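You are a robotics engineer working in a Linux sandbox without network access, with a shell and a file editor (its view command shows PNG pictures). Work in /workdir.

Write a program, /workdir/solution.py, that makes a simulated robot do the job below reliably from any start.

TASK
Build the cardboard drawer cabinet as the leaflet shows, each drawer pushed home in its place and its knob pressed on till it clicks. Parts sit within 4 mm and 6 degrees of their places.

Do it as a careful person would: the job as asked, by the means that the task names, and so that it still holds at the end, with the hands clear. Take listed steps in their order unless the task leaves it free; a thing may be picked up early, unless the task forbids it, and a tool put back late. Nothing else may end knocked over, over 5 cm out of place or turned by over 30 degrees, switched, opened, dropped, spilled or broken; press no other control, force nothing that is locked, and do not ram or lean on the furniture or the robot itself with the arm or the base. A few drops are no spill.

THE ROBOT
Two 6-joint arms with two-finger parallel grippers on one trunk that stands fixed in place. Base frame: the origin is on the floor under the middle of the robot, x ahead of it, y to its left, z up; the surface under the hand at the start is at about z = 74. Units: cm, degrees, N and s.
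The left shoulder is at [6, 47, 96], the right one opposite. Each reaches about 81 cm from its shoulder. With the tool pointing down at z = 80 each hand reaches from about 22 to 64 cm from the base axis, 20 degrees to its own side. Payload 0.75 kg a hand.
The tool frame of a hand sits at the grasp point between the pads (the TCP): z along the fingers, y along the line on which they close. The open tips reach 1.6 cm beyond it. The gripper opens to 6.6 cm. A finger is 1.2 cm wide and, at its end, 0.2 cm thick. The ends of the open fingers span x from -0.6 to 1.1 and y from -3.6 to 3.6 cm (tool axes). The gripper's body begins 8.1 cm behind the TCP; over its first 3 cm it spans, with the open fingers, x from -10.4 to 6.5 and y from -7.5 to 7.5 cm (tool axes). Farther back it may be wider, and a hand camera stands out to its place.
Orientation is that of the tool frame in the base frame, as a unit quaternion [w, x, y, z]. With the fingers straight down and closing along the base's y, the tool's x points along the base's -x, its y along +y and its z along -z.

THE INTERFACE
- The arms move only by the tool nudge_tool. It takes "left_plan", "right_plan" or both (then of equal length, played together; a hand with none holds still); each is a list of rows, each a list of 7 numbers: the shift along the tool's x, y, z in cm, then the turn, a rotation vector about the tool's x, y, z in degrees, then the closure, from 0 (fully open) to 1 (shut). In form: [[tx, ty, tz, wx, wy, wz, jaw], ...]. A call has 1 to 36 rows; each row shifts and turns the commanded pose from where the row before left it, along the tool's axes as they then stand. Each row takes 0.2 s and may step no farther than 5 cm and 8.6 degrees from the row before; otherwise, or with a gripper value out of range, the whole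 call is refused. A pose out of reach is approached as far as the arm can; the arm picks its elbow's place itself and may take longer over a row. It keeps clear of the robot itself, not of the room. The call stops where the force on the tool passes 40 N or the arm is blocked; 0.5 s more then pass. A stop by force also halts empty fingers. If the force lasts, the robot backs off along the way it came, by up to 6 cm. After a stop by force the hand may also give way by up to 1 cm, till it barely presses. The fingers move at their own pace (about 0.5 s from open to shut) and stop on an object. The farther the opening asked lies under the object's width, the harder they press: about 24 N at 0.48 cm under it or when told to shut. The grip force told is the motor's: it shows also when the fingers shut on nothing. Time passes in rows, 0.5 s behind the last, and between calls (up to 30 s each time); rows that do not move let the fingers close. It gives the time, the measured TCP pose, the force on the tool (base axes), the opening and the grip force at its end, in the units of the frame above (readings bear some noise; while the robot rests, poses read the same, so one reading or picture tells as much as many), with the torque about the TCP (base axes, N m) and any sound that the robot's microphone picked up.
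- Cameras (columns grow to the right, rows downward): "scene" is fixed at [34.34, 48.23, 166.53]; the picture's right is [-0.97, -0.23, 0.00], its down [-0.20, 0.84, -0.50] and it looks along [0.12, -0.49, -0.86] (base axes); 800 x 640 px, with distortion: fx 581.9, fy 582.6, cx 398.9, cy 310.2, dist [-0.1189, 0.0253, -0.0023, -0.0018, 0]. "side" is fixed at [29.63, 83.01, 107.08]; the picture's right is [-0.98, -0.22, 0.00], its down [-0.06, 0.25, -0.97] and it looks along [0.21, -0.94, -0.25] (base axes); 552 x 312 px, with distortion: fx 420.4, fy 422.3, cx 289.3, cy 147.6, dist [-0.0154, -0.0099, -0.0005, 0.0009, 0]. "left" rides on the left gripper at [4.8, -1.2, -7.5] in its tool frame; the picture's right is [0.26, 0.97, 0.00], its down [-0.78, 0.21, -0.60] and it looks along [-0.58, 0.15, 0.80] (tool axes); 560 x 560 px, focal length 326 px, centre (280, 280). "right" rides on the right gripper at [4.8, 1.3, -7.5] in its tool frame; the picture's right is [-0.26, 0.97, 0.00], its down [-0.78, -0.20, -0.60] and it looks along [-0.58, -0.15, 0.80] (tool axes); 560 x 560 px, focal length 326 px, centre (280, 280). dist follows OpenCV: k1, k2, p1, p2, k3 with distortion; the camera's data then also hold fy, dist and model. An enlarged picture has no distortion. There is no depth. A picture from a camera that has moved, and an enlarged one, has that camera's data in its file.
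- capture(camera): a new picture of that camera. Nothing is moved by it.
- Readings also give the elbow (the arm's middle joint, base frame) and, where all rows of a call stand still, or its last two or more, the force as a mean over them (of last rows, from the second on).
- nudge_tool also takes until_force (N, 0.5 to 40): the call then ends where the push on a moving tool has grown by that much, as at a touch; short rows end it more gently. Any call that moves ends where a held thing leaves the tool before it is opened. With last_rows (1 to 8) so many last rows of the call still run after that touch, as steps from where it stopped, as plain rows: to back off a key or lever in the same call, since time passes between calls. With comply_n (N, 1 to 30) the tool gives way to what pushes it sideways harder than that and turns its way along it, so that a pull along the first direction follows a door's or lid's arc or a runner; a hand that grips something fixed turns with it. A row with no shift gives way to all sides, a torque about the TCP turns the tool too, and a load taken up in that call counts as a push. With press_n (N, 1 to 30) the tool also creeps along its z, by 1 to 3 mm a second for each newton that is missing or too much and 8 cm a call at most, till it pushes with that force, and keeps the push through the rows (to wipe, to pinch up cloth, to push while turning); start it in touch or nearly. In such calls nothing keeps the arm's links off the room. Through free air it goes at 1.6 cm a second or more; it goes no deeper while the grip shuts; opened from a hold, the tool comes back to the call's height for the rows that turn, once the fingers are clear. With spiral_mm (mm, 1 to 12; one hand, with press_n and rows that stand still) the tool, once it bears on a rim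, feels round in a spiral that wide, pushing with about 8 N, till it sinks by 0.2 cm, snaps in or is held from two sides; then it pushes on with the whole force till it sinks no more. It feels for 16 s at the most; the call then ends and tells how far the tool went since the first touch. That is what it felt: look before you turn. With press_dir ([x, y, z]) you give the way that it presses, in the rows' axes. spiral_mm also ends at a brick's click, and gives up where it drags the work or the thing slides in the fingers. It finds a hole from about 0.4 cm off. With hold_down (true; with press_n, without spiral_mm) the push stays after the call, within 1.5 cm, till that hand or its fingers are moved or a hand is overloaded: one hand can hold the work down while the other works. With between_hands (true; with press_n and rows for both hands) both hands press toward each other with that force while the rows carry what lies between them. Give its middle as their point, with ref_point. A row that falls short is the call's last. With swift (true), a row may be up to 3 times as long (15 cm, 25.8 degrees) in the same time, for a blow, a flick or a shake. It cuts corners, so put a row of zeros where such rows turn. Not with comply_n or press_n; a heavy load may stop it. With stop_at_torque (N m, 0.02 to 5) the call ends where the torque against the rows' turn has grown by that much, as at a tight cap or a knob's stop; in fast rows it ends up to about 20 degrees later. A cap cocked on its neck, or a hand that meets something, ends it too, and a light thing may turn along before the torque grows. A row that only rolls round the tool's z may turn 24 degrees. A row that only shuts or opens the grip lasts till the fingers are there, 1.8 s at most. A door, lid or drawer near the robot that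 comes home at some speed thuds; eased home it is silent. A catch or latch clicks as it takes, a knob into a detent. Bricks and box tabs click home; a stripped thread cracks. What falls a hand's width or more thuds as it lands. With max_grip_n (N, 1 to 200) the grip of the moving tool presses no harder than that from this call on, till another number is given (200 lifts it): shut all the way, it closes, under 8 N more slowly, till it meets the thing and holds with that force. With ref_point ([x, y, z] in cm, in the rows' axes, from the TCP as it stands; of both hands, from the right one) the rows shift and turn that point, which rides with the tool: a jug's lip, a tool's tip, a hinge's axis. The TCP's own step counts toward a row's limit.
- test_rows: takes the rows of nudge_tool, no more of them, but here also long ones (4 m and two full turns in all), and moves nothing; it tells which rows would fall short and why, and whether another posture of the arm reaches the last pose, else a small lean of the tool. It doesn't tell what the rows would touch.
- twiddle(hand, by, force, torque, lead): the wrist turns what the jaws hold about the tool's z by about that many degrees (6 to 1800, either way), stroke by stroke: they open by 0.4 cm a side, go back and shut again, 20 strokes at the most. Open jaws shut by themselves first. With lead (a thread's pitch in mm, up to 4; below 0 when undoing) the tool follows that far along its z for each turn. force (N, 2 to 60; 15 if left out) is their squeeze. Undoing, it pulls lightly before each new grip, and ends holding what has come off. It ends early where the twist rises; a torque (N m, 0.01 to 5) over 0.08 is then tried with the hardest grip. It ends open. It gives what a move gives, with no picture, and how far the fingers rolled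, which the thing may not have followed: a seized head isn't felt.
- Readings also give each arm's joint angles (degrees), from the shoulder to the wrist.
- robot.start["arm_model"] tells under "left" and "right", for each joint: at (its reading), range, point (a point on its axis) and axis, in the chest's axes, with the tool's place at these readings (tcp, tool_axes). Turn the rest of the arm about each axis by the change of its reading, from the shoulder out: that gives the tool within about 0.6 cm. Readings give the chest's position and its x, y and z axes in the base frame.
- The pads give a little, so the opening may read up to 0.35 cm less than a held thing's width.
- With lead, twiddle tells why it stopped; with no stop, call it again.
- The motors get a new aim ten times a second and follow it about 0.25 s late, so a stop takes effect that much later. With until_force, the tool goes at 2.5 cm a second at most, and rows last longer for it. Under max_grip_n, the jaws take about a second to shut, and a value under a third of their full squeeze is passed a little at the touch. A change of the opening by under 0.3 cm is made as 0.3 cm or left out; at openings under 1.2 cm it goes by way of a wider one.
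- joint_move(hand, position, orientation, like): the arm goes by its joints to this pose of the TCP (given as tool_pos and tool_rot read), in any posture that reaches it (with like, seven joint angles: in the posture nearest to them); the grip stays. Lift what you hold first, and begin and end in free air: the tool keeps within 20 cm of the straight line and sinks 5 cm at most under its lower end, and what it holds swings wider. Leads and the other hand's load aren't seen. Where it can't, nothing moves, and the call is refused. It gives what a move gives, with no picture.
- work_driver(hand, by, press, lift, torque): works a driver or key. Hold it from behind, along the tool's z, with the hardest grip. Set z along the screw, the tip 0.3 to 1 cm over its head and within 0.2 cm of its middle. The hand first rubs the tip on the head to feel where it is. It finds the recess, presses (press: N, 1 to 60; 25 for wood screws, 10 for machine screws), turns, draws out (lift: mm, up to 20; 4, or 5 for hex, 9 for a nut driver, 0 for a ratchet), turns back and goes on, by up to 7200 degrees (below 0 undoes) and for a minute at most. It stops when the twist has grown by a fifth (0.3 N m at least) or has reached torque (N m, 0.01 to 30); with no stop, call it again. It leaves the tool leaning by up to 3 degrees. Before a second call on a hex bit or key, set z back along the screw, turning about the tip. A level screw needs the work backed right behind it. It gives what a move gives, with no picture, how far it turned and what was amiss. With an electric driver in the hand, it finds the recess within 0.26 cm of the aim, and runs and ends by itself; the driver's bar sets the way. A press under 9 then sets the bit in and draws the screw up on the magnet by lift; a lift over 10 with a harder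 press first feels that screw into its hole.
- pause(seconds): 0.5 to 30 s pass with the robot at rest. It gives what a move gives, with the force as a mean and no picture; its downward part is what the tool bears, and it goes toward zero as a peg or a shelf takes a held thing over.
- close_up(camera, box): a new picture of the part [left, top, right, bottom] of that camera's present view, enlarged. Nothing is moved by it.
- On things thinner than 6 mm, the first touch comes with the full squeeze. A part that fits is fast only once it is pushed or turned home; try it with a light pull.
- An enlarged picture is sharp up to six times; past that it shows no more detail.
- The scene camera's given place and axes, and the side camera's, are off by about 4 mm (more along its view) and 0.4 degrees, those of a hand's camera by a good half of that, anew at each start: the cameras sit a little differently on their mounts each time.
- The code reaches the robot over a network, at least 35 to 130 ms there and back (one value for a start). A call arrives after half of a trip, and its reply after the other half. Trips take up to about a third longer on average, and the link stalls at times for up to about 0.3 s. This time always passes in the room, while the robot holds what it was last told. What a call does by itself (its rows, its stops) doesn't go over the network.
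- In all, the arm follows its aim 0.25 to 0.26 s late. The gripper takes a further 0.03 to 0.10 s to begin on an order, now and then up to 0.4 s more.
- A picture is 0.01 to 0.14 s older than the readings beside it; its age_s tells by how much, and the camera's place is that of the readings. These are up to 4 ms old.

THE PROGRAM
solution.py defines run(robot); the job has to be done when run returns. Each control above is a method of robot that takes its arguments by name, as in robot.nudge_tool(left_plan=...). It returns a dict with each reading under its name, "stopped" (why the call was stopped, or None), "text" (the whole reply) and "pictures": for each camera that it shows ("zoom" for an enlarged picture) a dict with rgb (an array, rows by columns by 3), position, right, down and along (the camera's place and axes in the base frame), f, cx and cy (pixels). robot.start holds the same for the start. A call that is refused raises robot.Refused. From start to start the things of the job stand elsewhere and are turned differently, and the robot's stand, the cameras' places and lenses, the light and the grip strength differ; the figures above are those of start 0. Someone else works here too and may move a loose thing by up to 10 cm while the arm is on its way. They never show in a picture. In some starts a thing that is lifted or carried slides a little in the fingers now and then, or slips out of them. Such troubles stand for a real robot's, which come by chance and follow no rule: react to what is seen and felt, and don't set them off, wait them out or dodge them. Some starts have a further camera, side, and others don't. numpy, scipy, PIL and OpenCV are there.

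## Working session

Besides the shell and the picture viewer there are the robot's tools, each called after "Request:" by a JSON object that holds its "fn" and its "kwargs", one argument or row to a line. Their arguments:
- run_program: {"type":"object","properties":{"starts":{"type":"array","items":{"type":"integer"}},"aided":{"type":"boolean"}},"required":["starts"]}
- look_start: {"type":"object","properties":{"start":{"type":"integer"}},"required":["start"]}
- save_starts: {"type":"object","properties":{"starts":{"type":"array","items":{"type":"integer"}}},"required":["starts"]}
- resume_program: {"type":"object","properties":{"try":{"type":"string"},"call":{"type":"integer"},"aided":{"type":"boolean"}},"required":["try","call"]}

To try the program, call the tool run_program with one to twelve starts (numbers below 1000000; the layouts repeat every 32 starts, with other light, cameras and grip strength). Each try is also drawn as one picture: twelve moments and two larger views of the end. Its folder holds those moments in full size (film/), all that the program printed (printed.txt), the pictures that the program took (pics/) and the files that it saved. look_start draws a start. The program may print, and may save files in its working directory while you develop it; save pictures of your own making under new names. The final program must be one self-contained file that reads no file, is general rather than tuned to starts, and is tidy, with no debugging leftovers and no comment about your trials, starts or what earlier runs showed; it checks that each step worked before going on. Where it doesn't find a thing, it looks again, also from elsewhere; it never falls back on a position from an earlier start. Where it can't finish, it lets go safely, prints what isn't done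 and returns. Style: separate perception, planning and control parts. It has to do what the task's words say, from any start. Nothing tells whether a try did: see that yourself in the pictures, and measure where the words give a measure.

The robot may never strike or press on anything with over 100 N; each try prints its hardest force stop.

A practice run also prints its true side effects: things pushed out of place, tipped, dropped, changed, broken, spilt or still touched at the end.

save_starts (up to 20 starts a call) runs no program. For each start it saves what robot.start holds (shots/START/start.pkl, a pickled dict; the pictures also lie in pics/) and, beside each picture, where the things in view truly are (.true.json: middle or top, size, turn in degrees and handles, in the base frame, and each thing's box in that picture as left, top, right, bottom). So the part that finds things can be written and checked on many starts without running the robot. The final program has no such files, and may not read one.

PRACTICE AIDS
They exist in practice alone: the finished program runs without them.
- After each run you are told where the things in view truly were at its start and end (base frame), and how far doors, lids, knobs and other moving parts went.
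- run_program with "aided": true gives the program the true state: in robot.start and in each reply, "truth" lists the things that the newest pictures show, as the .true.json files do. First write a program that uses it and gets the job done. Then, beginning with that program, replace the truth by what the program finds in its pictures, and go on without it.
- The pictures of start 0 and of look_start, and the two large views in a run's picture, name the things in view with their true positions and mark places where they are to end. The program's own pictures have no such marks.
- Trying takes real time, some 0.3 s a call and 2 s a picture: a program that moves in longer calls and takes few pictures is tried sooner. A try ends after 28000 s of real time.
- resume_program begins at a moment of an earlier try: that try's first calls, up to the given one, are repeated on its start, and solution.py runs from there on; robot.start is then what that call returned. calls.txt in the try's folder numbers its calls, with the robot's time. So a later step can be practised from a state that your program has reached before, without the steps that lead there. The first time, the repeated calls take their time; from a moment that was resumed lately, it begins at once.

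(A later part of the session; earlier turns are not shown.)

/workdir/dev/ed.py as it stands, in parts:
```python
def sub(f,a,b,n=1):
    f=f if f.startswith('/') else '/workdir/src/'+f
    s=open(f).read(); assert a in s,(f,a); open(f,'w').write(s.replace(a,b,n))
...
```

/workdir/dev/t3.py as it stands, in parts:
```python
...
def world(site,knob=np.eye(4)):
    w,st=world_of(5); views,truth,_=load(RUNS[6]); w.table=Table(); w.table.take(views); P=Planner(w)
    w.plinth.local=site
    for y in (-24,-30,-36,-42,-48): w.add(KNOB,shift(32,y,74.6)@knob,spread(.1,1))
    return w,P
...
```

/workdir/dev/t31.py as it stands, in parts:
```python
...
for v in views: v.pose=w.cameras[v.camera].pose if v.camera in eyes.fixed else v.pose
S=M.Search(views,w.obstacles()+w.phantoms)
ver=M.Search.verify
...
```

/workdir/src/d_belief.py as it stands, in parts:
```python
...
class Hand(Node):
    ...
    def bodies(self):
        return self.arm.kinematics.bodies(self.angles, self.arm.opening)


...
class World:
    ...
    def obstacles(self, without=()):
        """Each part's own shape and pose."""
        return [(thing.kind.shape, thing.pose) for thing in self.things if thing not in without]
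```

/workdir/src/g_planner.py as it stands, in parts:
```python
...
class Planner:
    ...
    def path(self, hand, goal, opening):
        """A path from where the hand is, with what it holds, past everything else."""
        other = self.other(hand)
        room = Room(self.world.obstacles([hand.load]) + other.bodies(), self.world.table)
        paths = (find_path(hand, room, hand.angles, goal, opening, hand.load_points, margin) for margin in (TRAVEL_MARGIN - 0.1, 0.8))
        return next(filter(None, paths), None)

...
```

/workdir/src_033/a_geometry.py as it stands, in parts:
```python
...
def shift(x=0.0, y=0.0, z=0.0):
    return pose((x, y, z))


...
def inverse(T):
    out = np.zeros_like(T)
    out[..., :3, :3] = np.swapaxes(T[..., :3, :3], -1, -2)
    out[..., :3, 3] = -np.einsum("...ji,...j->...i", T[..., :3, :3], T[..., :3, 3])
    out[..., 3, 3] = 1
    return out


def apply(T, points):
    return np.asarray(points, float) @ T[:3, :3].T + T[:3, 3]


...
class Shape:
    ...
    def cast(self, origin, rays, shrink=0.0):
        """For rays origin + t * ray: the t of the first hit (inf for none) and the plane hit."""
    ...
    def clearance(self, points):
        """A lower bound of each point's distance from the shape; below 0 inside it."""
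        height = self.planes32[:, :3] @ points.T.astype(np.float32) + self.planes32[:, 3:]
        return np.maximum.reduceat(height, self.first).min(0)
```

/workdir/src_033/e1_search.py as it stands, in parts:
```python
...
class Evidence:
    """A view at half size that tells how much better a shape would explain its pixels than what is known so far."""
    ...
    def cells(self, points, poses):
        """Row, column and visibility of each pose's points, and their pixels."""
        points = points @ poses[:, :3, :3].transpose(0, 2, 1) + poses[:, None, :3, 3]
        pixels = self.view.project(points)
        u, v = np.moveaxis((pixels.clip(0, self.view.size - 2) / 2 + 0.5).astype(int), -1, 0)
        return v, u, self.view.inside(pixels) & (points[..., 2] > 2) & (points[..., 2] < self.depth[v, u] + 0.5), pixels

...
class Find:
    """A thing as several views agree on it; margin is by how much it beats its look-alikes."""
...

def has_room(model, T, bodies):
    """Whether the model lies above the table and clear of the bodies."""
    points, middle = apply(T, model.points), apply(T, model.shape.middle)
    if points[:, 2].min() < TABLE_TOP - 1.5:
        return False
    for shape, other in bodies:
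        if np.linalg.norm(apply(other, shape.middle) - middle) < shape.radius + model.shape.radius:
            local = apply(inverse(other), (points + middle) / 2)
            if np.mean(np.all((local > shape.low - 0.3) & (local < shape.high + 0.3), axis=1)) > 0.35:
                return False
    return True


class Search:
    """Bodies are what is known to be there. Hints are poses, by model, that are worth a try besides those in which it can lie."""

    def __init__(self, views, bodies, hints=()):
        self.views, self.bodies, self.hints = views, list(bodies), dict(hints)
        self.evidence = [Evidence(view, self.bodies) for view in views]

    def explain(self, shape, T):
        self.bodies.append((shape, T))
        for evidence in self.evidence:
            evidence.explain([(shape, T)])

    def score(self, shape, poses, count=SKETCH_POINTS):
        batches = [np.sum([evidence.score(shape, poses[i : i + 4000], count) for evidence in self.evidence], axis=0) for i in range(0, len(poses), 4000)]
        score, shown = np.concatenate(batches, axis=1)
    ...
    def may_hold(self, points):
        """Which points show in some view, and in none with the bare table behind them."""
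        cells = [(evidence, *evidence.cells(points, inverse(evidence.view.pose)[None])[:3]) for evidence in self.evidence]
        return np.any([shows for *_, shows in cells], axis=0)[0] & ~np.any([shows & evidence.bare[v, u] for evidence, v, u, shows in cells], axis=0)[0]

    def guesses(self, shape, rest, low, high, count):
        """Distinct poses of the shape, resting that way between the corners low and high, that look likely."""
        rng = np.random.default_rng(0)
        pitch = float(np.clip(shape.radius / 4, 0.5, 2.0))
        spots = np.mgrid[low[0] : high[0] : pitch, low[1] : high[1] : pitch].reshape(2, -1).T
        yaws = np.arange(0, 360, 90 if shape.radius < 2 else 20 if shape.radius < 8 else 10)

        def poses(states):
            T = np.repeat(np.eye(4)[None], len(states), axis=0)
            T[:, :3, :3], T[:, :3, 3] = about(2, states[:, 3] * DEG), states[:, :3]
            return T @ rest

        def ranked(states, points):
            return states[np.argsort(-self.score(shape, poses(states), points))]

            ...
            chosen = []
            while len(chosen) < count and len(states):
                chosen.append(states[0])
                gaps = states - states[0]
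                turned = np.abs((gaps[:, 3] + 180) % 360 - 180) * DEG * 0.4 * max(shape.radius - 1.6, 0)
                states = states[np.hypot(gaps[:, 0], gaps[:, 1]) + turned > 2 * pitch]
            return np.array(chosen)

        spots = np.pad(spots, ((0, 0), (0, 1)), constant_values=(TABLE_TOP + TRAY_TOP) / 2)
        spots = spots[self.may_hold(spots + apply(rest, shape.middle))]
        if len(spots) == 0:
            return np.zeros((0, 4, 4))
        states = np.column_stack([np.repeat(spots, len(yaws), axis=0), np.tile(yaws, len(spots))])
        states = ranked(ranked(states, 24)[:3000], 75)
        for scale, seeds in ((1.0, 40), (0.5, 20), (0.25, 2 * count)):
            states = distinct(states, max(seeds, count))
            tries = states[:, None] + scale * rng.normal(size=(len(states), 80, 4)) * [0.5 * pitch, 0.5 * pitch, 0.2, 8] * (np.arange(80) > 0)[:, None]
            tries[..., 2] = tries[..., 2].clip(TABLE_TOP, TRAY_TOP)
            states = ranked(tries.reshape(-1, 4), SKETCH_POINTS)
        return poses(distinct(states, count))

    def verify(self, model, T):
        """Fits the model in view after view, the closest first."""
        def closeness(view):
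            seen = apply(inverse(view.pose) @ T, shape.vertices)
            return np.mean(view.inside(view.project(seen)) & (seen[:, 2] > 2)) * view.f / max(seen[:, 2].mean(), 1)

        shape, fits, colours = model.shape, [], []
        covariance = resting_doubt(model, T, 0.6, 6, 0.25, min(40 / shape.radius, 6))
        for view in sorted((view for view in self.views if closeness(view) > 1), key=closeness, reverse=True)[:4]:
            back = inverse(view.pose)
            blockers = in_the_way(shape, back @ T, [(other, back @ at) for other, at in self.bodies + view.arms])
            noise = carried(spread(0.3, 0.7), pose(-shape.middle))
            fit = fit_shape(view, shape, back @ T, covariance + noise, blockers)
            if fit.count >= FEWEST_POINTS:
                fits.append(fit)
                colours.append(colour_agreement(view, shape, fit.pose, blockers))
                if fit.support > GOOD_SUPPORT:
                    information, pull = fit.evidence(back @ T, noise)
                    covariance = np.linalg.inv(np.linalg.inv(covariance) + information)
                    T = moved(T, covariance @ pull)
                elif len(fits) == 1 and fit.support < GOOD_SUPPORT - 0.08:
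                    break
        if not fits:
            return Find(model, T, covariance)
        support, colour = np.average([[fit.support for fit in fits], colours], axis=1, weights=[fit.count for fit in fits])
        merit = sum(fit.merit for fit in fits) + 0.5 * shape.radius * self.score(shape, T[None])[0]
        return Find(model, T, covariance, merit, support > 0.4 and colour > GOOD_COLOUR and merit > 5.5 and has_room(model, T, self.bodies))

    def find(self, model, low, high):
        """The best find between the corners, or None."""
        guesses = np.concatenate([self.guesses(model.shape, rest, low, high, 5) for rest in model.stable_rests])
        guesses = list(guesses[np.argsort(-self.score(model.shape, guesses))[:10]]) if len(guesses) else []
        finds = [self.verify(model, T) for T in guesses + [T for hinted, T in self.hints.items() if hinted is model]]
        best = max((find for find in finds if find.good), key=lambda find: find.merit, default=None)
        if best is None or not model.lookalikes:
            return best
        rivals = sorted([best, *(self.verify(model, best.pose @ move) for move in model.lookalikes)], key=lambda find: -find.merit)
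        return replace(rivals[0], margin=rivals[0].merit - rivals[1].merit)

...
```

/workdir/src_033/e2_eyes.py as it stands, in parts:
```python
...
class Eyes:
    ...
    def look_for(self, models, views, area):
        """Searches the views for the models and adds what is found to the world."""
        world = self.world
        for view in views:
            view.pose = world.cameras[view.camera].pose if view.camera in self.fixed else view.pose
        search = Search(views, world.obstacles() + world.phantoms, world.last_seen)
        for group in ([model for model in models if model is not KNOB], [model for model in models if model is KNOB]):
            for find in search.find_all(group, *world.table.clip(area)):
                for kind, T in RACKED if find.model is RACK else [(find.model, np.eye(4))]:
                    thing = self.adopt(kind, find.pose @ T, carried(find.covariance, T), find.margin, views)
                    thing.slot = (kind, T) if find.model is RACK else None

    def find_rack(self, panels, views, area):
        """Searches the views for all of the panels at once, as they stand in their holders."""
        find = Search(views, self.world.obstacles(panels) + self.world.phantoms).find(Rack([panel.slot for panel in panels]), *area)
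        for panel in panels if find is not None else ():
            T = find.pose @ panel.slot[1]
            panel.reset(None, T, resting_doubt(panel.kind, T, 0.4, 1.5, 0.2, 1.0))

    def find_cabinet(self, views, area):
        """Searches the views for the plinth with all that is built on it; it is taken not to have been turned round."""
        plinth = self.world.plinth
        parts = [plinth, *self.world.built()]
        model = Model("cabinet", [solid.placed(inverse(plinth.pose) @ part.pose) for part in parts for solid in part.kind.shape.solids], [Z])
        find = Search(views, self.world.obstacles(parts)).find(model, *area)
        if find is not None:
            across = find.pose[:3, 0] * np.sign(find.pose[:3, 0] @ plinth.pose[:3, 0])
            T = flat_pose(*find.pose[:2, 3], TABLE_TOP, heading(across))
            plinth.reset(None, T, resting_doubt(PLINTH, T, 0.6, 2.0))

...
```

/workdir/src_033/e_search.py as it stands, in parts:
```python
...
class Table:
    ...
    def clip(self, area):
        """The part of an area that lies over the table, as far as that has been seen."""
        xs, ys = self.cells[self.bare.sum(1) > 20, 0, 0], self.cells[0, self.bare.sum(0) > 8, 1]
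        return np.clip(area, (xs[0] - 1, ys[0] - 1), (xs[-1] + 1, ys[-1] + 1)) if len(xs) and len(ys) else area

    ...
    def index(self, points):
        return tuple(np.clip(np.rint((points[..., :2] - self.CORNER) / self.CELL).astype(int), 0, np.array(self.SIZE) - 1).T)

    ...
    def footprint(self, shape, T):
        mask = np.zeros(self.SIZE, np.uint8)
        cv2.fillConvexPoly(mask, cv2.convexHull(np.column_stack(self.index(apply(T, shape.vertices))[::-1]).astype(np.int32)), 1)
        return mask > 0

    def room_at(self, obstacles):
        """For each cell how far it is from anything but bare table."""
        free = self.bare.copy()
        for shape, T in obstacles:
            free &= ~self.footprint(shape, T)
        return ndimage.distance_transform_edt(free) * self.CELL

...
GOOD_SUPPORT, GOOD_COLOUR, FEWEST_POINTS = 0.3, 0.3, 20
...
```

```bash
cd /workdir; grep -n "def cast" -A22 src/a_geometry.py | head -40; python - <<'E'
import sys; sys.path.insert(0,'dev')
from ed import *
sub('e_search.py','''    def room_at(self, obstacles):''','''    def relief(self, bodies):
        """For each cell how high the bodies reach over it."""
        heights, eye = np.full(self.SIZE, TABLE_TOP), np.array([45.0, 0.0, 2000.0])
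        for shape, T in bodies:
            under = self.footprint(shape, T)
            rays = np.pad(self.cells[under], ((0, 0), (0, 1)), constant_values=TABLE_TOP) - eye
            heights[under] = np.maximum(heights[under], eye[2] + rays[:, 2] * shape.cast(apply(inverse(T), eye), rays @ T[:3, :3])[0])
        return ndimage.grey_dilation(heights, size=2)

    def room_at(self, obstacles):''')
sub('e1_search.py','''    """Whether the model lies above the table and clear of the bodies."""
    points, middle = apply(T, model.points), apply(T, model.shape.middle)
''','''    """Whether the model lies above the table, and beside or upon the bodies."""
    points, middle = apply(T, model.points), apply(T, model.shape.middle)
    above = middle + np.arange(0.3, 9, 0.5)[:, None] * Z
''')
sub('e1_search.py','''            if np.mean(np.all((local > shape.low - 0.3) & (local < shape.high + 0.3), axis=1)) > 0.35:
                return False
''','''            within = np.mean(np.all((local > shape.low - 0.3) & (local < shape.high + 0.3), axis=1))
            if within > 0.7 * (1 + (model is KNOB)) or (within > 0.35 and shape.clearance(apply(inverse(other), above)).min() < 0.35):
                return False
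''')
sub('e1_search.py','''            if within > 0.7 * (1 + (model is KNOB)) or (within > 0.35 and shape.clearance(apply(inverse(other), above)).min() < 0.35):''','''            if within > 0.35 and not (fallen and shape.clearance(apply(inverse(other), above)).min() > 0.35):''')
sub('e1_search.py','''def has_room(model, T, bodies):
    """Whether the model lies above the table, and beside or upon the bodies."""''','''def has_room(model, T, bodies, fallen=False):
    """Whether the model lies above the table and clear of the bodies; one that has fallen may lie upon them."""''')
sub('e1_search.py','''    """Bodies are what is known to be there. Hints are poses, by model, that are worth a try besides those in which it can lie."""

    def __init__(self, views, bodies, hints=()):
        self.views, self.bodies, self.hints = views, list(bodies), dict(hints)
        self.evidence = [Evidence(view, self.bodies) for view in views]
''','''    """Bodies are what is known to be there. Lost are the last known poses of models that may have fallen on them."""

    def __init__(self, views, table, bodies, lost=()):
        self.views, self.table, self.bodies, self.lost = views, table, list(bodies), dict(lost)
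        self.evidence = [Evidence(view, self.bodies) for view in views]
        self.relief = table.relief(self.bodies)
''')
sub('e1_search.py','''    def guesses(self, shape, rest, low, high, count):
        """Distinct poses of the shape, resting that way between the corners low and high, that look likely."""
        rng = np.random.default_rng(0)
''','''    def falls(self, model, poses):
        """How far the model would drop from each of the poses."""
        points = model.points @ poses[:, :3, :3].transpose(0, 2, 1) + poses[:, None, :3, 3]
        return (points[..., 2] - self.relief[self.table.index(points)].T).min(1)

    def guesses(self, model, rest, low, high, count):
        """Distinct poses of the model, resting that way between the corners low and high, that look likely."""
        shape, rng = model.shape, np.random.default_rng(0)
''')
sub('e1_search.py','''        spots = np.pad(spots, ((0, 0), (0, 1)), constant_values=(TABLE_TOP + TRAY_TOP) / 2)
        spots = spots[self.may_hold(spots + apply(rest, shape.middle))]
        if len(spots) == 0:
            return np.zeros((0, 4, 4))
        states = np.column_stack([np.repeat(spots, len(yaws), axis=0), np.tile(yaws, len(spots))])
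        states = ranked(ranked(states, 24)[:3000], 75)
''','''        states = np.column_stack([np.repeat(spots, len(yaws), axis=0), np.full(len(spots) * len(yaws), TRAY_TOP - 0.3), np.tile(yaws, len(spots))])
        raised = states[(self.relief[self.table.index(states)] > TRAY_TOP) & (model in self.lost)]
        raised[:, 2] -= self.falls(model, poses(raised))
        states = np.vstack([states, raised])
        states = states[self.may_hold(states[:, :3] + apply(rest, shape.middle))]
        if len(states) == 0:
            return np.zeros((0, 4, 4))
        states = ranked(ranked(states, 24)[:3000], 75)
''')
sub('e1_search.py','tries[..., 2] = tries[..., 2].clip(TABLE_TOP, TRAY_TOP)','tries[..., 2] = tries[..., 2].clip(TABLE_TOP, np.where(states[:, 2:3] > TRAY_TOP, np.inf, TRAY_TOP))')
sub('e1_search.py','''        return Find(model, T, covariance, merit, support > 0.4 and colour > GOOD_COLOUR and merit > 5.5 and has_room(model, T, self.bodies))''','''        good = support > 0.4 and colour > GOOD_COLOUR and merit > 5.5 and has_room(model, T, self.bodies, model in self.lost)
        return Find(model, T, covariance, merit, good)''')
sub('e1_search.py','self.guesses(model.shape, rest, low, high, 5)','self.guesses(model, rest, low, high, 5)')
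sub('e1_search.py','''        finds = [self.verify(model, T) for T in guesses + [T for hinted, T in self.hints.items() if hinted is model]]
''','''        if model in self.lost:
            guesses.append(shift(z=min(0.6 - self.falls(model, self.lost[model][None])[0], 0)) @ self.lost[model])
        finds = [self.verify(model, T) for T in guesses]
''')
sub('e2_eyes.py','Search(views, world.obstacles() + world.phantoms, world.last_seen)','Search(views, world.table, world.obstacles() + world.phantoms, world.last_seen)')
sub('e2_eyes.py','Search(views, self.world.obstacles(panels) + self.world.phantoms)','Search(views, self.world.table, self.world.obstacles(panels) + self.world.phantoms)')
sub('e2_eyes.py','Search(views, self.world.obstacles(parts))','Search(views, self.world.table, self.world.obstacles(parts))')
E
cd dev; sed -i 's/S=M.Search(views,w.obstacles()+w.phantoms)/S=M.Search(views,w.table,w.obstacles()+w.phantoms,w.last_seen)/' t31.py
for r in 034_start24 034_start25 034_start27 032_start4; do grep -A12 "deck has slipped" ../runs/$r/log.txt | grep -m2 "TRUTH\|^   #" | cut -c1-60; grep -m1 "TRUTH.*deck" ../runs/$r/log.txt | sed 's/wall\[[^;]*;//g' | cut -c1-200; done
```

```text
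214:    def cast(self, origin, rays, shrink=0.0):
215-        """For rays origin + t * ray: the t of the first hit (inf for none) and the plane hit."""
216-        reach = np.full(len(rays), np.inf)
217-        plane = np.zeros(len(rays), int)
218-        to_middle = self.middle - origin
219-        along = rays @ to_middle / np.einsum("ij,ij->i", rays, rays)
220-        near = np.flatnonzero(np.linalg.norm(rays * along[:, None] - to_middle, axis=1) < self.radius + abs(shrink))
221-        if len(near) == 0:
222-            return reach, plane
223-        height = (self.planes[:, :3] @ origin + self.planes[:, 3] + shrink).astype(np.float32)
224-        rate = self.planes32[:, :3] @ rays[near].T.astype(np.float32)
225-        rate[np.abs(rate) < 1e-7] = 1e-7
226-        t = -height[:, None] / rate
227-        entry, leave = np.where(rate < 0, t, -np.inf), np.where(rate > 0, t, np.inf)
228-        t_in, t_out = np.maximum.reduceat(entry, self.first), np.minimum.reduceat(leave, self.first)
229-        best = np.where((t_in < t_out) & (t_out > 0), t_in, np.inf).min(0)
230-        reach[near], plane[near] = best, np.argmax(entry == best, axis=0)
231-        return reach, plane
232-
233-    def clearance(self, points):
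234-        """A lower bound of each point's distance from the shape; below 0 inside it."""
235-        height = self.planes32[:, :3] @ points.T.astype(np.float32) + self.planes32[:, 3:]
236-        return np.maximum.reduceat(height, self.first).min(0)
  TRUTH plinth [48.6, -5.8, 75.7] -95.0 wall[ 9.6 -0.4  4.8]
   #105 scene plinth s0.28 n481 c0.75 NO [-0.01 -0.   -0.02]
  TRUTH plinth [48.6, -5.8, 75.7] -95.0    back[0.  4.5 7.9] y0 t0; deck[-2.1 -2.3  8.1] y2 t0
  TRUTH plinth [47.5, -5.0, 75.7] -91.0 wall[ 9.5 -0.4  4.8]
   #125 scene plinth s0.33 n478 c0.77 ok [-0.02  0.    0.01]
  TRUTH plinth [47.5, -5.0, 75.7] -91.0    back[-0.2  4.5  7.9] y0 t0; deck[ 1.4 -2.   8.2] y-8 t4
  TRUTH plinth [48.0, -3.2, 75.7] -101.0 wall[ 9.7 -0.5  4.8
   #123 scene plinth s0.27 n480 c0.72 NO [-0.02 -0.   -0.01]
  TRUTH plinth [48.0, -3.2, 75.7] -101.0    back[-0.1  4.5  7.9] y0 t0; deck[-3.5 -3.3  8.1] y6 t0
  TRUTH plinth [50.0, -7.8, 75.7] -91.0 wall[ 9.6 -0.4  4.8]
   #138 scene plinth s0.68 n481 c0.84 ok [ 0.01  0.01 -0.01]
  TRUTH plinth [50.0, -7.8, 75.7] -91.0    back[0.  4.5 7.9] y1 t0; deck[ 0.6 -2.9 12.5] y1 t2
```

```bash
cd /workdir; wc -l src/*.py; cat solution.py; ls runs | tail -30
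```

```text
   236 src/a_geometry.py
   279 src/b_parts.py
   279 src/c_edges.py
   302 src/d_belief.py
   275 src/e1_search.py
   209 src/e2_eyes.py
   122 src/e_search.py
    94 src/f_kinematics.py
    96 src/g2_site.py
   501 src/g_planner.py
   184 src/h_control.py
   136 src/i_motion.py
   165 src/j_scout.py
   364 src/k2_fitting.py
   155 src/k_skills.py
   153 src/l_job.py
  3550 total
import sys
sys.path[:0]=['/workdir/dev']
import built33 as M, hooks
RESUME={654:('032_start6/ck_upper_wall_4_440.pkl','roof'),403:('032_start4/ck_deck_269.pkl','upper wall 1')}
def run(robot):
    t=robot.start['time_s']
    if t>1:
        ck,stop=RESUME[min(RESUME,key=lambda k:abs(k-t))]
        return hooks.run(M,robot,resume='/workdir/runs/'+ck,stop=(stop,),advances=40,limit=3000,patience=8)
    hooks.run(M,robot,advances=40,limit=7800,patience=8)
031_start19
031_start20
031_start3
031_start5
031_start7
032_start1
032_start16
032_start2
032_start22
032_start28
032_start29
032_start30
032_start4
032_start5
032_start6
032_start7
032_start8
033_start6
034_start10
034_start11
034_start13
034_start18
034_start21
034_start23
034_start24
034_start25
034_start26
034_start27
034_start31
034_start9
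```

```bash
cd /workdir; cat src/e1_search.py; cat dev/t31.py
```

```text
from e_search import *  # dev

# =============================================================================
# Perception, part 4: searching the table for a part in several views at once
# =============================================================================


def sphere_points(count):
    k = np.arange(count) + 0.5
    z, around = 1 - 2 * k / count, k * math.pi * (3 - math.sqrt(5))
    return np.column_stack([np.sqrt(1 - z**2) * np.cos(around), np.sqrt(1 - z**2) * np.sin(around), z])


SIGHT_LINES, SKETCH_POINTS, SKETCH_DISTANCE = sphere_points(160).astype(np.float32), 90, 60.0


@functools.cache
class Sketches:
    """For each sight line, points spread over the faces and over the edges that show of a shape.
    Every third of the face points lies just outside of the outline instead."""

    def __init__(self, shape):
        self.shape, self.rng = shape, np.random.default_rng(0)
        eyes = [frame(shape.middle + SKETCH_DISTANCE * line, -line, np.cross(line, (0.3, 0.5, 0.8))) for line in SIGHT_LINES]
        self.points, self.planes, areas = map(np.array, zip(*map(self.faces, eyes)))
        self.edges = np.array([self.outline(eye) for eye in eyes], np.float32)
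        self.weights = areas / areas.mean()
        self.paints, self.paint_of = np.unique(shape.paints, axis=0, return_inverse=True)

    def spread_over(self, items):
        return self.rng.permutation(items[np.linspace(0, len(items) - 1, SKETCH_POINTS).astype(int)])

    def faces(self, eye):
        corners, rim = apply(inverse(eye), self.shape.vertices), min(0.4 * self.shape.radius, 1.0) / SKETCH_DISTANCE
        low, high = (corners[:, :2] / corners[:, 2:]).min(0) - rim, (corners[:, :2] / corners[:, 2:]).max(0) + rim
        grid = (np.indices((26, 26)).reshape(2, -1).T + self.rng.uniform(size=(26 * 26, 2))) / 26
        rays = np.pad(low + grid * (high - low), ((0, 0), (0, 1)), constant_values=1) @ eye[:3, :3].T
        reach, plane = self.shape.cast(eye[:3, 3], rays)
        hits, misses = np.flatnonzero(np.isfinite(reach)), np.flatnonzero(np.isinf(reach))
        gaps, nearest = cKDTree(rays[hits]).query(rays[misses])
        reach[misses], plane[misses] = reach[hits[nearest]], plane[hits[nearest]]
        chosen = self.spread_over(hits)
        chosen[2::3] = self.rng.choice(misses[gaps < 1.3 * rim], SKETCH_POINTS // 3)
        return np.float32(eye[:3, 3] + rays[chosen] * reach[chosen, None]), plane[chosen], np.prod(high - low) * len(hits)

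    def outline(self, eye):
        ends = self.shape.ends[showing_edges(self.shape, eye[:3, 3])]
        runs = ends[:, 1] - ends[:, 0]
        lengths = np.linalg.norm(np.cross(runs, eye[:3, 2]), axis=1)
        edge = np.sort(self.rng.choice(len(ends), 500, p=lengths / lengths.sum()))
        points = ends[edge, 0] + self.rng.uniform(0.05, 0.95, (500, 1)) * runs[edge]
        chosen = self.spread_over(np.flatnonzero(self.shape.cast(eye[:3, 3], points - eye[:3, 3], 0.02)[0] >= 1))
        return np.concatenate([points[chosen], points[chosen] + 0.1 * unit(runs[edge[chosen]])])


def paint_density(seen, paints, lit):
    """How likely tones are for paints on faces that look up (lit = 1) or aside (lit = 0)."""
    def bell(x, middle, width):
        return np.exp(-0.5 * ((x - middle) / width) ** 2) / (2.5 * width)

    shade, miss, scatter = colour_miss(seen, paints)
    brightness = 0.7 * lit * bell(shade, 0.03, 0.14) + (1 - 0.7 * lit) * bell(shade, 1.0, 0.55)
    return brightness * np.exp(-0.5 * miss**2) / (2 * math.pi * scatter**2)


def edge_maps(tones):
    """For eight directions, how much more of an edge runs that way near each pixel than is usual around there."""
    dx, dy = (cv2.Sobel(tones, cv2.CV_32F, *order, scale=1 / 8) for order in ((1, 0), (0, 1)))
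    across = [np.linalg.norm(math.cos(a) * dy - math.sin(a) * dx, axis=2) for a in np.arange(8) * math.pi / 8]
    clean = [np.maximum(across[k] - 1.3 * across[(k + 4) % 8], 0) ** 2 for k in range(8)]
    near = [cv2.GaussianBlur(cv2.dilate(c / (c + 0.035**2), np.ones((3, 3))), (0, 0), 1.0) for c in clean]
    return np.array([m - 0.6 * cv2.GaussianBlur(m, (0, 0), 8) - 0.15 for m in near])


class Evidence:
    """A view at half size that tells how much better a shape would explain its pixels than what is known so far."""

    def __init__(self, view, bodies):
        self.view, self.tones, self.ratios = view, view.level(1), {}
        self.edges, self.bare = edge_maps(self.tones), is_teal(self.tones)
        cells = np.clip((self.tones - np.float32([2.5, -1.6, -1.6])) / 0.08, 0, 39).astype(int)
        counts = np.zeros((40, 40, 40))
        np.add.at(counts, tuple(cells.reshape(-1, 3).T), 1 / (cells[..., 0].size * 0.08**3))
        self.background = ndimage.gaussian_filter(counts, (1.5, 0.6, 0.6))[tuple(np.moveaxis(cells, -1, 0))] + 0.3
        self.depth = np.full(self.tones.shape[:2], 1e4, np.float32)
        self.explain(view.arms + bodies)

    def explain(self, bodies):
        """Takes in things (base frame) that are known to be there."""
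        back, (rows, columns) = inverse(self.view.pose), self.depth.shape
        pixels = np.moveaxis(np.indices(self.depth[::2, ::2].shape)[::-1], 0, -1) * 4.0
        paints, normals, depth = (a.repeat(2, 0).repeat(2, 1)[:rows, :columns] for a in render(self.view, pixels, [(shape, back @ T) for shape, T in bodies]))
        front = depth < self.depth
        self.background[front] += np.nan_to_num(paint_density(self.tones[front], paints[front], normals[front][:, 2] > 0.7))
        self.edges[:, ndimage.binary_dilation(front, iterations=2)] *= 0.4
        self.depth, self.ratios = np.minimum(self.depth, depth), {}

    def ratio(self, paint, lit):
        if (paint, lit) not in self.ratios:
            odds = paint_density(self.tones, np.float32(paint), lit) / self.background
            self.ratios[paint, lit] = np.log(np.where(self.bare, 0.1, 0.6) + 0.8 * np.minimum(odds, 50)).astype(np.float32)
        return self.ratios[paint, lit]

    def cells(self, points, poses):
        """Row, column and visibility of each pose's points, and their pixels."""
        points = points @ poses[:, :3, :3].transpose(0, 2, 1) + poses[:, None, :3, 3]
        pixels = self.view.project(points)
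        u, v = np.moveaxis((pixels.clip(0, self.view.size - 2) / 2 + 0.5).astype(int), -1, 0)
        return v, u, self.view.inside(pixels) & (points[..., 2] > 2) & (points[..., 2] < self.depth[v, u] + 0.5), pixels

    def score(self, shape, poses, count):
        """The evidence for each pose of the shape from so many of its face points (with all of them, from its edges too), and the share that shows."""
        sketches, seen = Sketches(shape), (inverse(self.view.pose) @ poses).astype(np.float32)
        line = np.argmax((inverse(seen)[:, :3, 3] - np.float32(shape.middle)) @ SIGHT_LINES.T, axis=1)
        planes = sketches.planes[line, :count]
        maps = np.array([[self.ratio(tuple(paint), lit) for lit in (0, 1)] for paint in sketches.paints])
        lit = np.take_along_axis(poses[:, 2, :3] @ shape.planes[:, :3].T > 0.7, planes, axis=1)
        v, u, shows, _ = self.cells(sketches.points[line, :count], seen)
        ratios = maps[sketches.paint_of[planes], lit.astype(int), v, u] * shows
        ratios[:, 2::3] = -1.5 * np.maximum(ratios[:, 2::3], 0)
        score = 1.5 * ratios.mean(1)
        if count == SKETCH_POINTS:
            v, u, shows, pixels = self.cells(sketches.edges[line], seen)
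            runs = pixels[:, count:] - pixels[:, :count]
            way = np.rint(np.arctan2(runs[..., 1], runs[..., 0]) * 8 / math.pi).astype(int) % 8
            score += 6 * (self.edges[way, v[:, :count], u[:, :count]] * shows[:, :count]).mean(1)
        return score * np.sqrt(sketches.weights[line]), shows.mean(1)


@dataclass
class Find:
    """A thing as several views agree on it; margin is by how much it beats its look-alikes."""

    model: Model
    pose: np.ndarray
    covariance: np.ndarray
    merit: float = -math.inf
    good: bool = False
    margin: float = math.inf


def has_room(model, T, bodies, fallen=False):
    """Whether the model lies above the table and clear of the bodies; one that has fallen may lie upon them."""
    points, middle = apply(T, model.points), apply(T, model.shape.middle)
    above = middle + np.arange(0.3, 9, 0.5)[:, None] * Z
    if points[:, 2].min() < TABLE_TOP - 1.5:
        return False
    for shape, other in bodies:
        if np.linalg.norm(apply(other, shape.middle) - middle) < shape.radius + model.shape.radius:
            local = apply(inverse(other), (points + middle) / 2)
            within = np.mean(np.all((local > shape.low - 0.3) & (local < shape.high + 0.3), axis=1))
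            if within > 0.35 and not (fallen and shape.clearance(apply(inverse(other), above)).min() > 0.35):
                return False
    return True


class Search:
    """Bodies are what is known to be there. Lost are the last known poses of models that may have fallen on them."""

    def __init__(self, views, table, bodies, lost=()):
        self.views, self.table, self.bodies, self.lost = views, table, list(bodies), dict(lost)
        self.evidence = [Evidence(view, self.bodies) for view in views]
        self.relief = table.relief(self.bodies)

    def explain(self, shape, T):
        self.bodies.append((shape, T))
        for evidence in self.evidence:
            evidence.explain([(shape, T)])

    def score(self, shape, poses, count=SKETCH_POINTS):
        batches = [np.sum([evidence.score(shape, poses[i : i + 4000], count) for evidence in self.evidence], axis=0) for i in range(0, len(poses), 4000)]
        score, shown = np.concatenate(batches, axis=1)
        return score / np.maximum(shown, 1) ** 0.7 - 3 * np.maximum(0.4 - shown, 0)

    def may_hold(self, points):
        """Which points show in some view, and in none with the bare table behind them."""
        cells = [(evidence, *evidence.cells(points, inverse(evidence.view.pose)[None])[:3]) for evidence in self.evidence]
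        return np.any([shows for *_, shows in cells], axis=0)[0] & ~np.any([shows & evidence.bare[v, u] for evidence, v, u, shows in cells], axis=0)[0]

    def falls(self, model, poses):
        """How far the model would drop from each of the poses."""
        points = model.points @ poses[:, :3, :3].transpose(0, 2, 1) + poses[:, None, :3, 3]
        return (points[..., 2] - self.relief[self.table.index(points)].T).min(1)

    def guesses(self, model, rest, low, high, count):
        """Distinct poses of the model, resting that way between the corners low and high, that look likely."""
        shape, rng = model.shape, np.random.default_rng(0)
        pitch = float(np.clip(shape.radius / 4, 0.5, 2.0))
        spots = np.mgrid[low[0] : high[0] : pitch, low[1] : high[1] : pitch].reshape(2, -1).T
        yaws = np.arange(0, 360, 90 if shape.radius < 2 else 20 if shape.radius < 8 else 10)

        def poses(states):
            T = np.repeat(np.eye(4)[None], len(states), axis=0)
            T[:, :3, :3], T[:, :3, 3] = about(2, states[:, 3] * DEG), states[:, :3]
            return T @ rest

        def ranked(states, points):
            return states[np.argsort(-self.score(shape, poses(states), points))]

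        def distinct(states, count):
            chosen = []
            while len(chosen) < count and len(states):
                chosen.append(states[0])
                gaps = states - states[0]
                turned = np.abs((gaps[:, 3] + 180) % 360 - 180) * DEG * 0.4 * max(shape.radius - 1.6, 0)
                states = states[np.hypot(gaps[:, 0], gaps[:, 1]) + turned > 2 * pitch]
            return np.array(chosen)

        states = np.column_stack([np.repeat(spots, len(yaws), axis=0), np.full(len(spots) * len(yaws), TRAY_TOP - 0.3), np.tile(yaws, len(spots))])
        raised = states[(self.relief[self.table.index(states)] > TRAY_TOP) & (model in self.lost)]
        raised[:, 2] -= self.falls(model, poses(raised))
        states = np.vstack([states, raised])
        states = states[self.may_hold(states[:, :3] + apply(rest, shape.middle))]
        if len(states) == 0:
            return np.zeros((0, 4, 4))
        states = ranked(ranked(states, 24)[:3000], 75)
        for scale, seeds in ((1.0, 40), (0.5, 20), (0.25, 2 * count)):
            states = distinct(states, max(seeds, count))
            tries = states[:, None] + scale * rng.normal(size=(len(states), 80, 4)) * [0.5 * pitch, 0.5 * pitch, 0.2, 8] * (np.arange(80) > 0)[:, None]
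            tries[..., 2] = tries[..., 2].clip(TABLE_TOP, np.where(states[:, 2:3] > TRAY_TOP, np.inf, TRAY_TOP))
            states = ranked(tries.reshape(-1, 4), SKETCH_POINTS)
        return poses(distinct(states, count))

    def verify(self, model, T):
        """Fits the model in view after view, the closest first."""
        def closeness(view):
            seen = apply(inverse(view.pose) @ T, shape.vertices)
            return np.mean(view.inside(view.project(seen)) & (seen[:, 2] > 2)) * view.f / max(seen[:, 2].mean(), 1)

        shape, fits, colours = model.shape, [], []
        covariance = resting_doubt(model, T, 0.6, 6, 0.25, min(40 / shape.radius, 6))
        for view in sorted((view for view in self.views if closeness(view) > 1), key=closeness, reverse=True)[:4]:
            back = inverse(view.pose)
            blockers = in_the_way(shape, back @ T, [(other, back @ at) for other, at in self.bodies + view.arms])
            noise = carried(spread(0.3, 0.7), pose(-shape.middle))
            fit = fit_shape(view, shape, back @ T, covariance + noise, blockers)
            if fit.count >= FEWEST_POINTS:
                fits.append(fit)
                colours.append(colour_agreement(view, shape, fit.pose, blockers))
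                if fit.support > GOOD_SUPPORT:
                    information, pull = fit.evidence(back @ T, noise)
                    covariance = np.linalg.inv(np.linalg.inv(covariance) + information)
                    T = moved(T, covariance @ pull)
                elif len(fits) == 1 and fit.support < GOOD_SUPPORT - 0.08:
                    break
        if not fits:
            return Find(model, T, covariance)
        support, colour = np.average([[fit.support for fit in fits], colours], axis=1, weights=[fit.count for fit in fits])
        merit = sum(fit.merit for fit in fits) + 0.5 * shape.radius * self.score(shape, T[None])[0]
        good = support > 0.4 and colour > GOOD_COLOUR and merit > 5.5 and has_room(model, T, self.bodies, model in self.lost)
        return Find(model, T, covariance, merit, good)

    def find(self, model, low, high):
        """The best find between the corners, or None."""
        guesses = np.concatenate([self.guesses(model, rest, low, high, 5) for rest in model.stable_rests])
        guesses = list(guesses[np.argsort(-self.score(model.shape, guesses))[:10]]) if len(guesses) else []
        if model in self.lost:
            guesses.append(shift(z=min(0.6 - self.falls(model, self.lost[model][None])[0], 0)) @ self.lost[model])
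        finds = [self.verify(model, T) for T in guesses]
        best = max((find for find in finds if find.good), key=lambda find: find.merit, default=None)
        if best is None or not model.lookalikes:
            return best
        rivals = sorted([best, *(self.verify(model, best.pose @ move) for move in model.lookalikes)], key=lambda find: -find.merit)
        return replace(rivals[0], margin=rivals[0].merit - rivals[1].merit)

    def find_all(self, models, low, high):
        """Yields as many of the models as can be found, the clearest first; each one found helps to find the rest."""
        models = list(models)
        while finds := [find for model in dict.fromkeys(models) if (find := self.find(model, low, high))]:
            finds.sort(key=lambda find: -find.merit / find.model.shape.radius)
            for find in finds:
                if find is finds[0] or (find.merit > 5 * find.model.shape.radius and has_room(find.model, find.pose, self.bodies)):
                    models.remove(find.model)
                    self.explain(find.model.shape, find.pose)
                    yield find
from rm import *
import time
run,f,kindname=sys.argv[1:4]
eyes,views,thing,lw=restore(run,f)
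w=eyes.world
kind={k.name:k for k in [M.DECK,M.WALL,M.ROOF,M.BACK,M.KNOB,M.PLINTH,*M.DRAWERS.values()]}[kindname]
print([(v.n,v.camera) for v in views], 'clip',w.table.clip(M.WORK_AREA).tolist())
for v in views: v.pose=w.cameras[v.camera].pose if v.camera in eyes.fixed else v.pose
S=M.Search(views,w.table,w.obstacles()+w.phantoms,w.last_seen)
ver=M.Search.verify
def v2(self,model,T):
    r=ver(self,model,T); print('  guess',M.apply(T,model.shape.middle).round(1),'up',T[2,:3].round(1),'->',M.apply(r.pose,model.shape.middle).round(1),'up',r.pose[2,:3].round(2),'merit %.1f'%r.merit,r.good,getattr(r,'support',''),getattr(r,'colour','')); return r
M.Search.verify=v2
t=time.time(); f=S.find(kind,*w.table.clip(M.WORK_AREA)); print(None if f is None else (M.apply(f.pose,kind.shape.middle),f.merit),time.time()-t)
```

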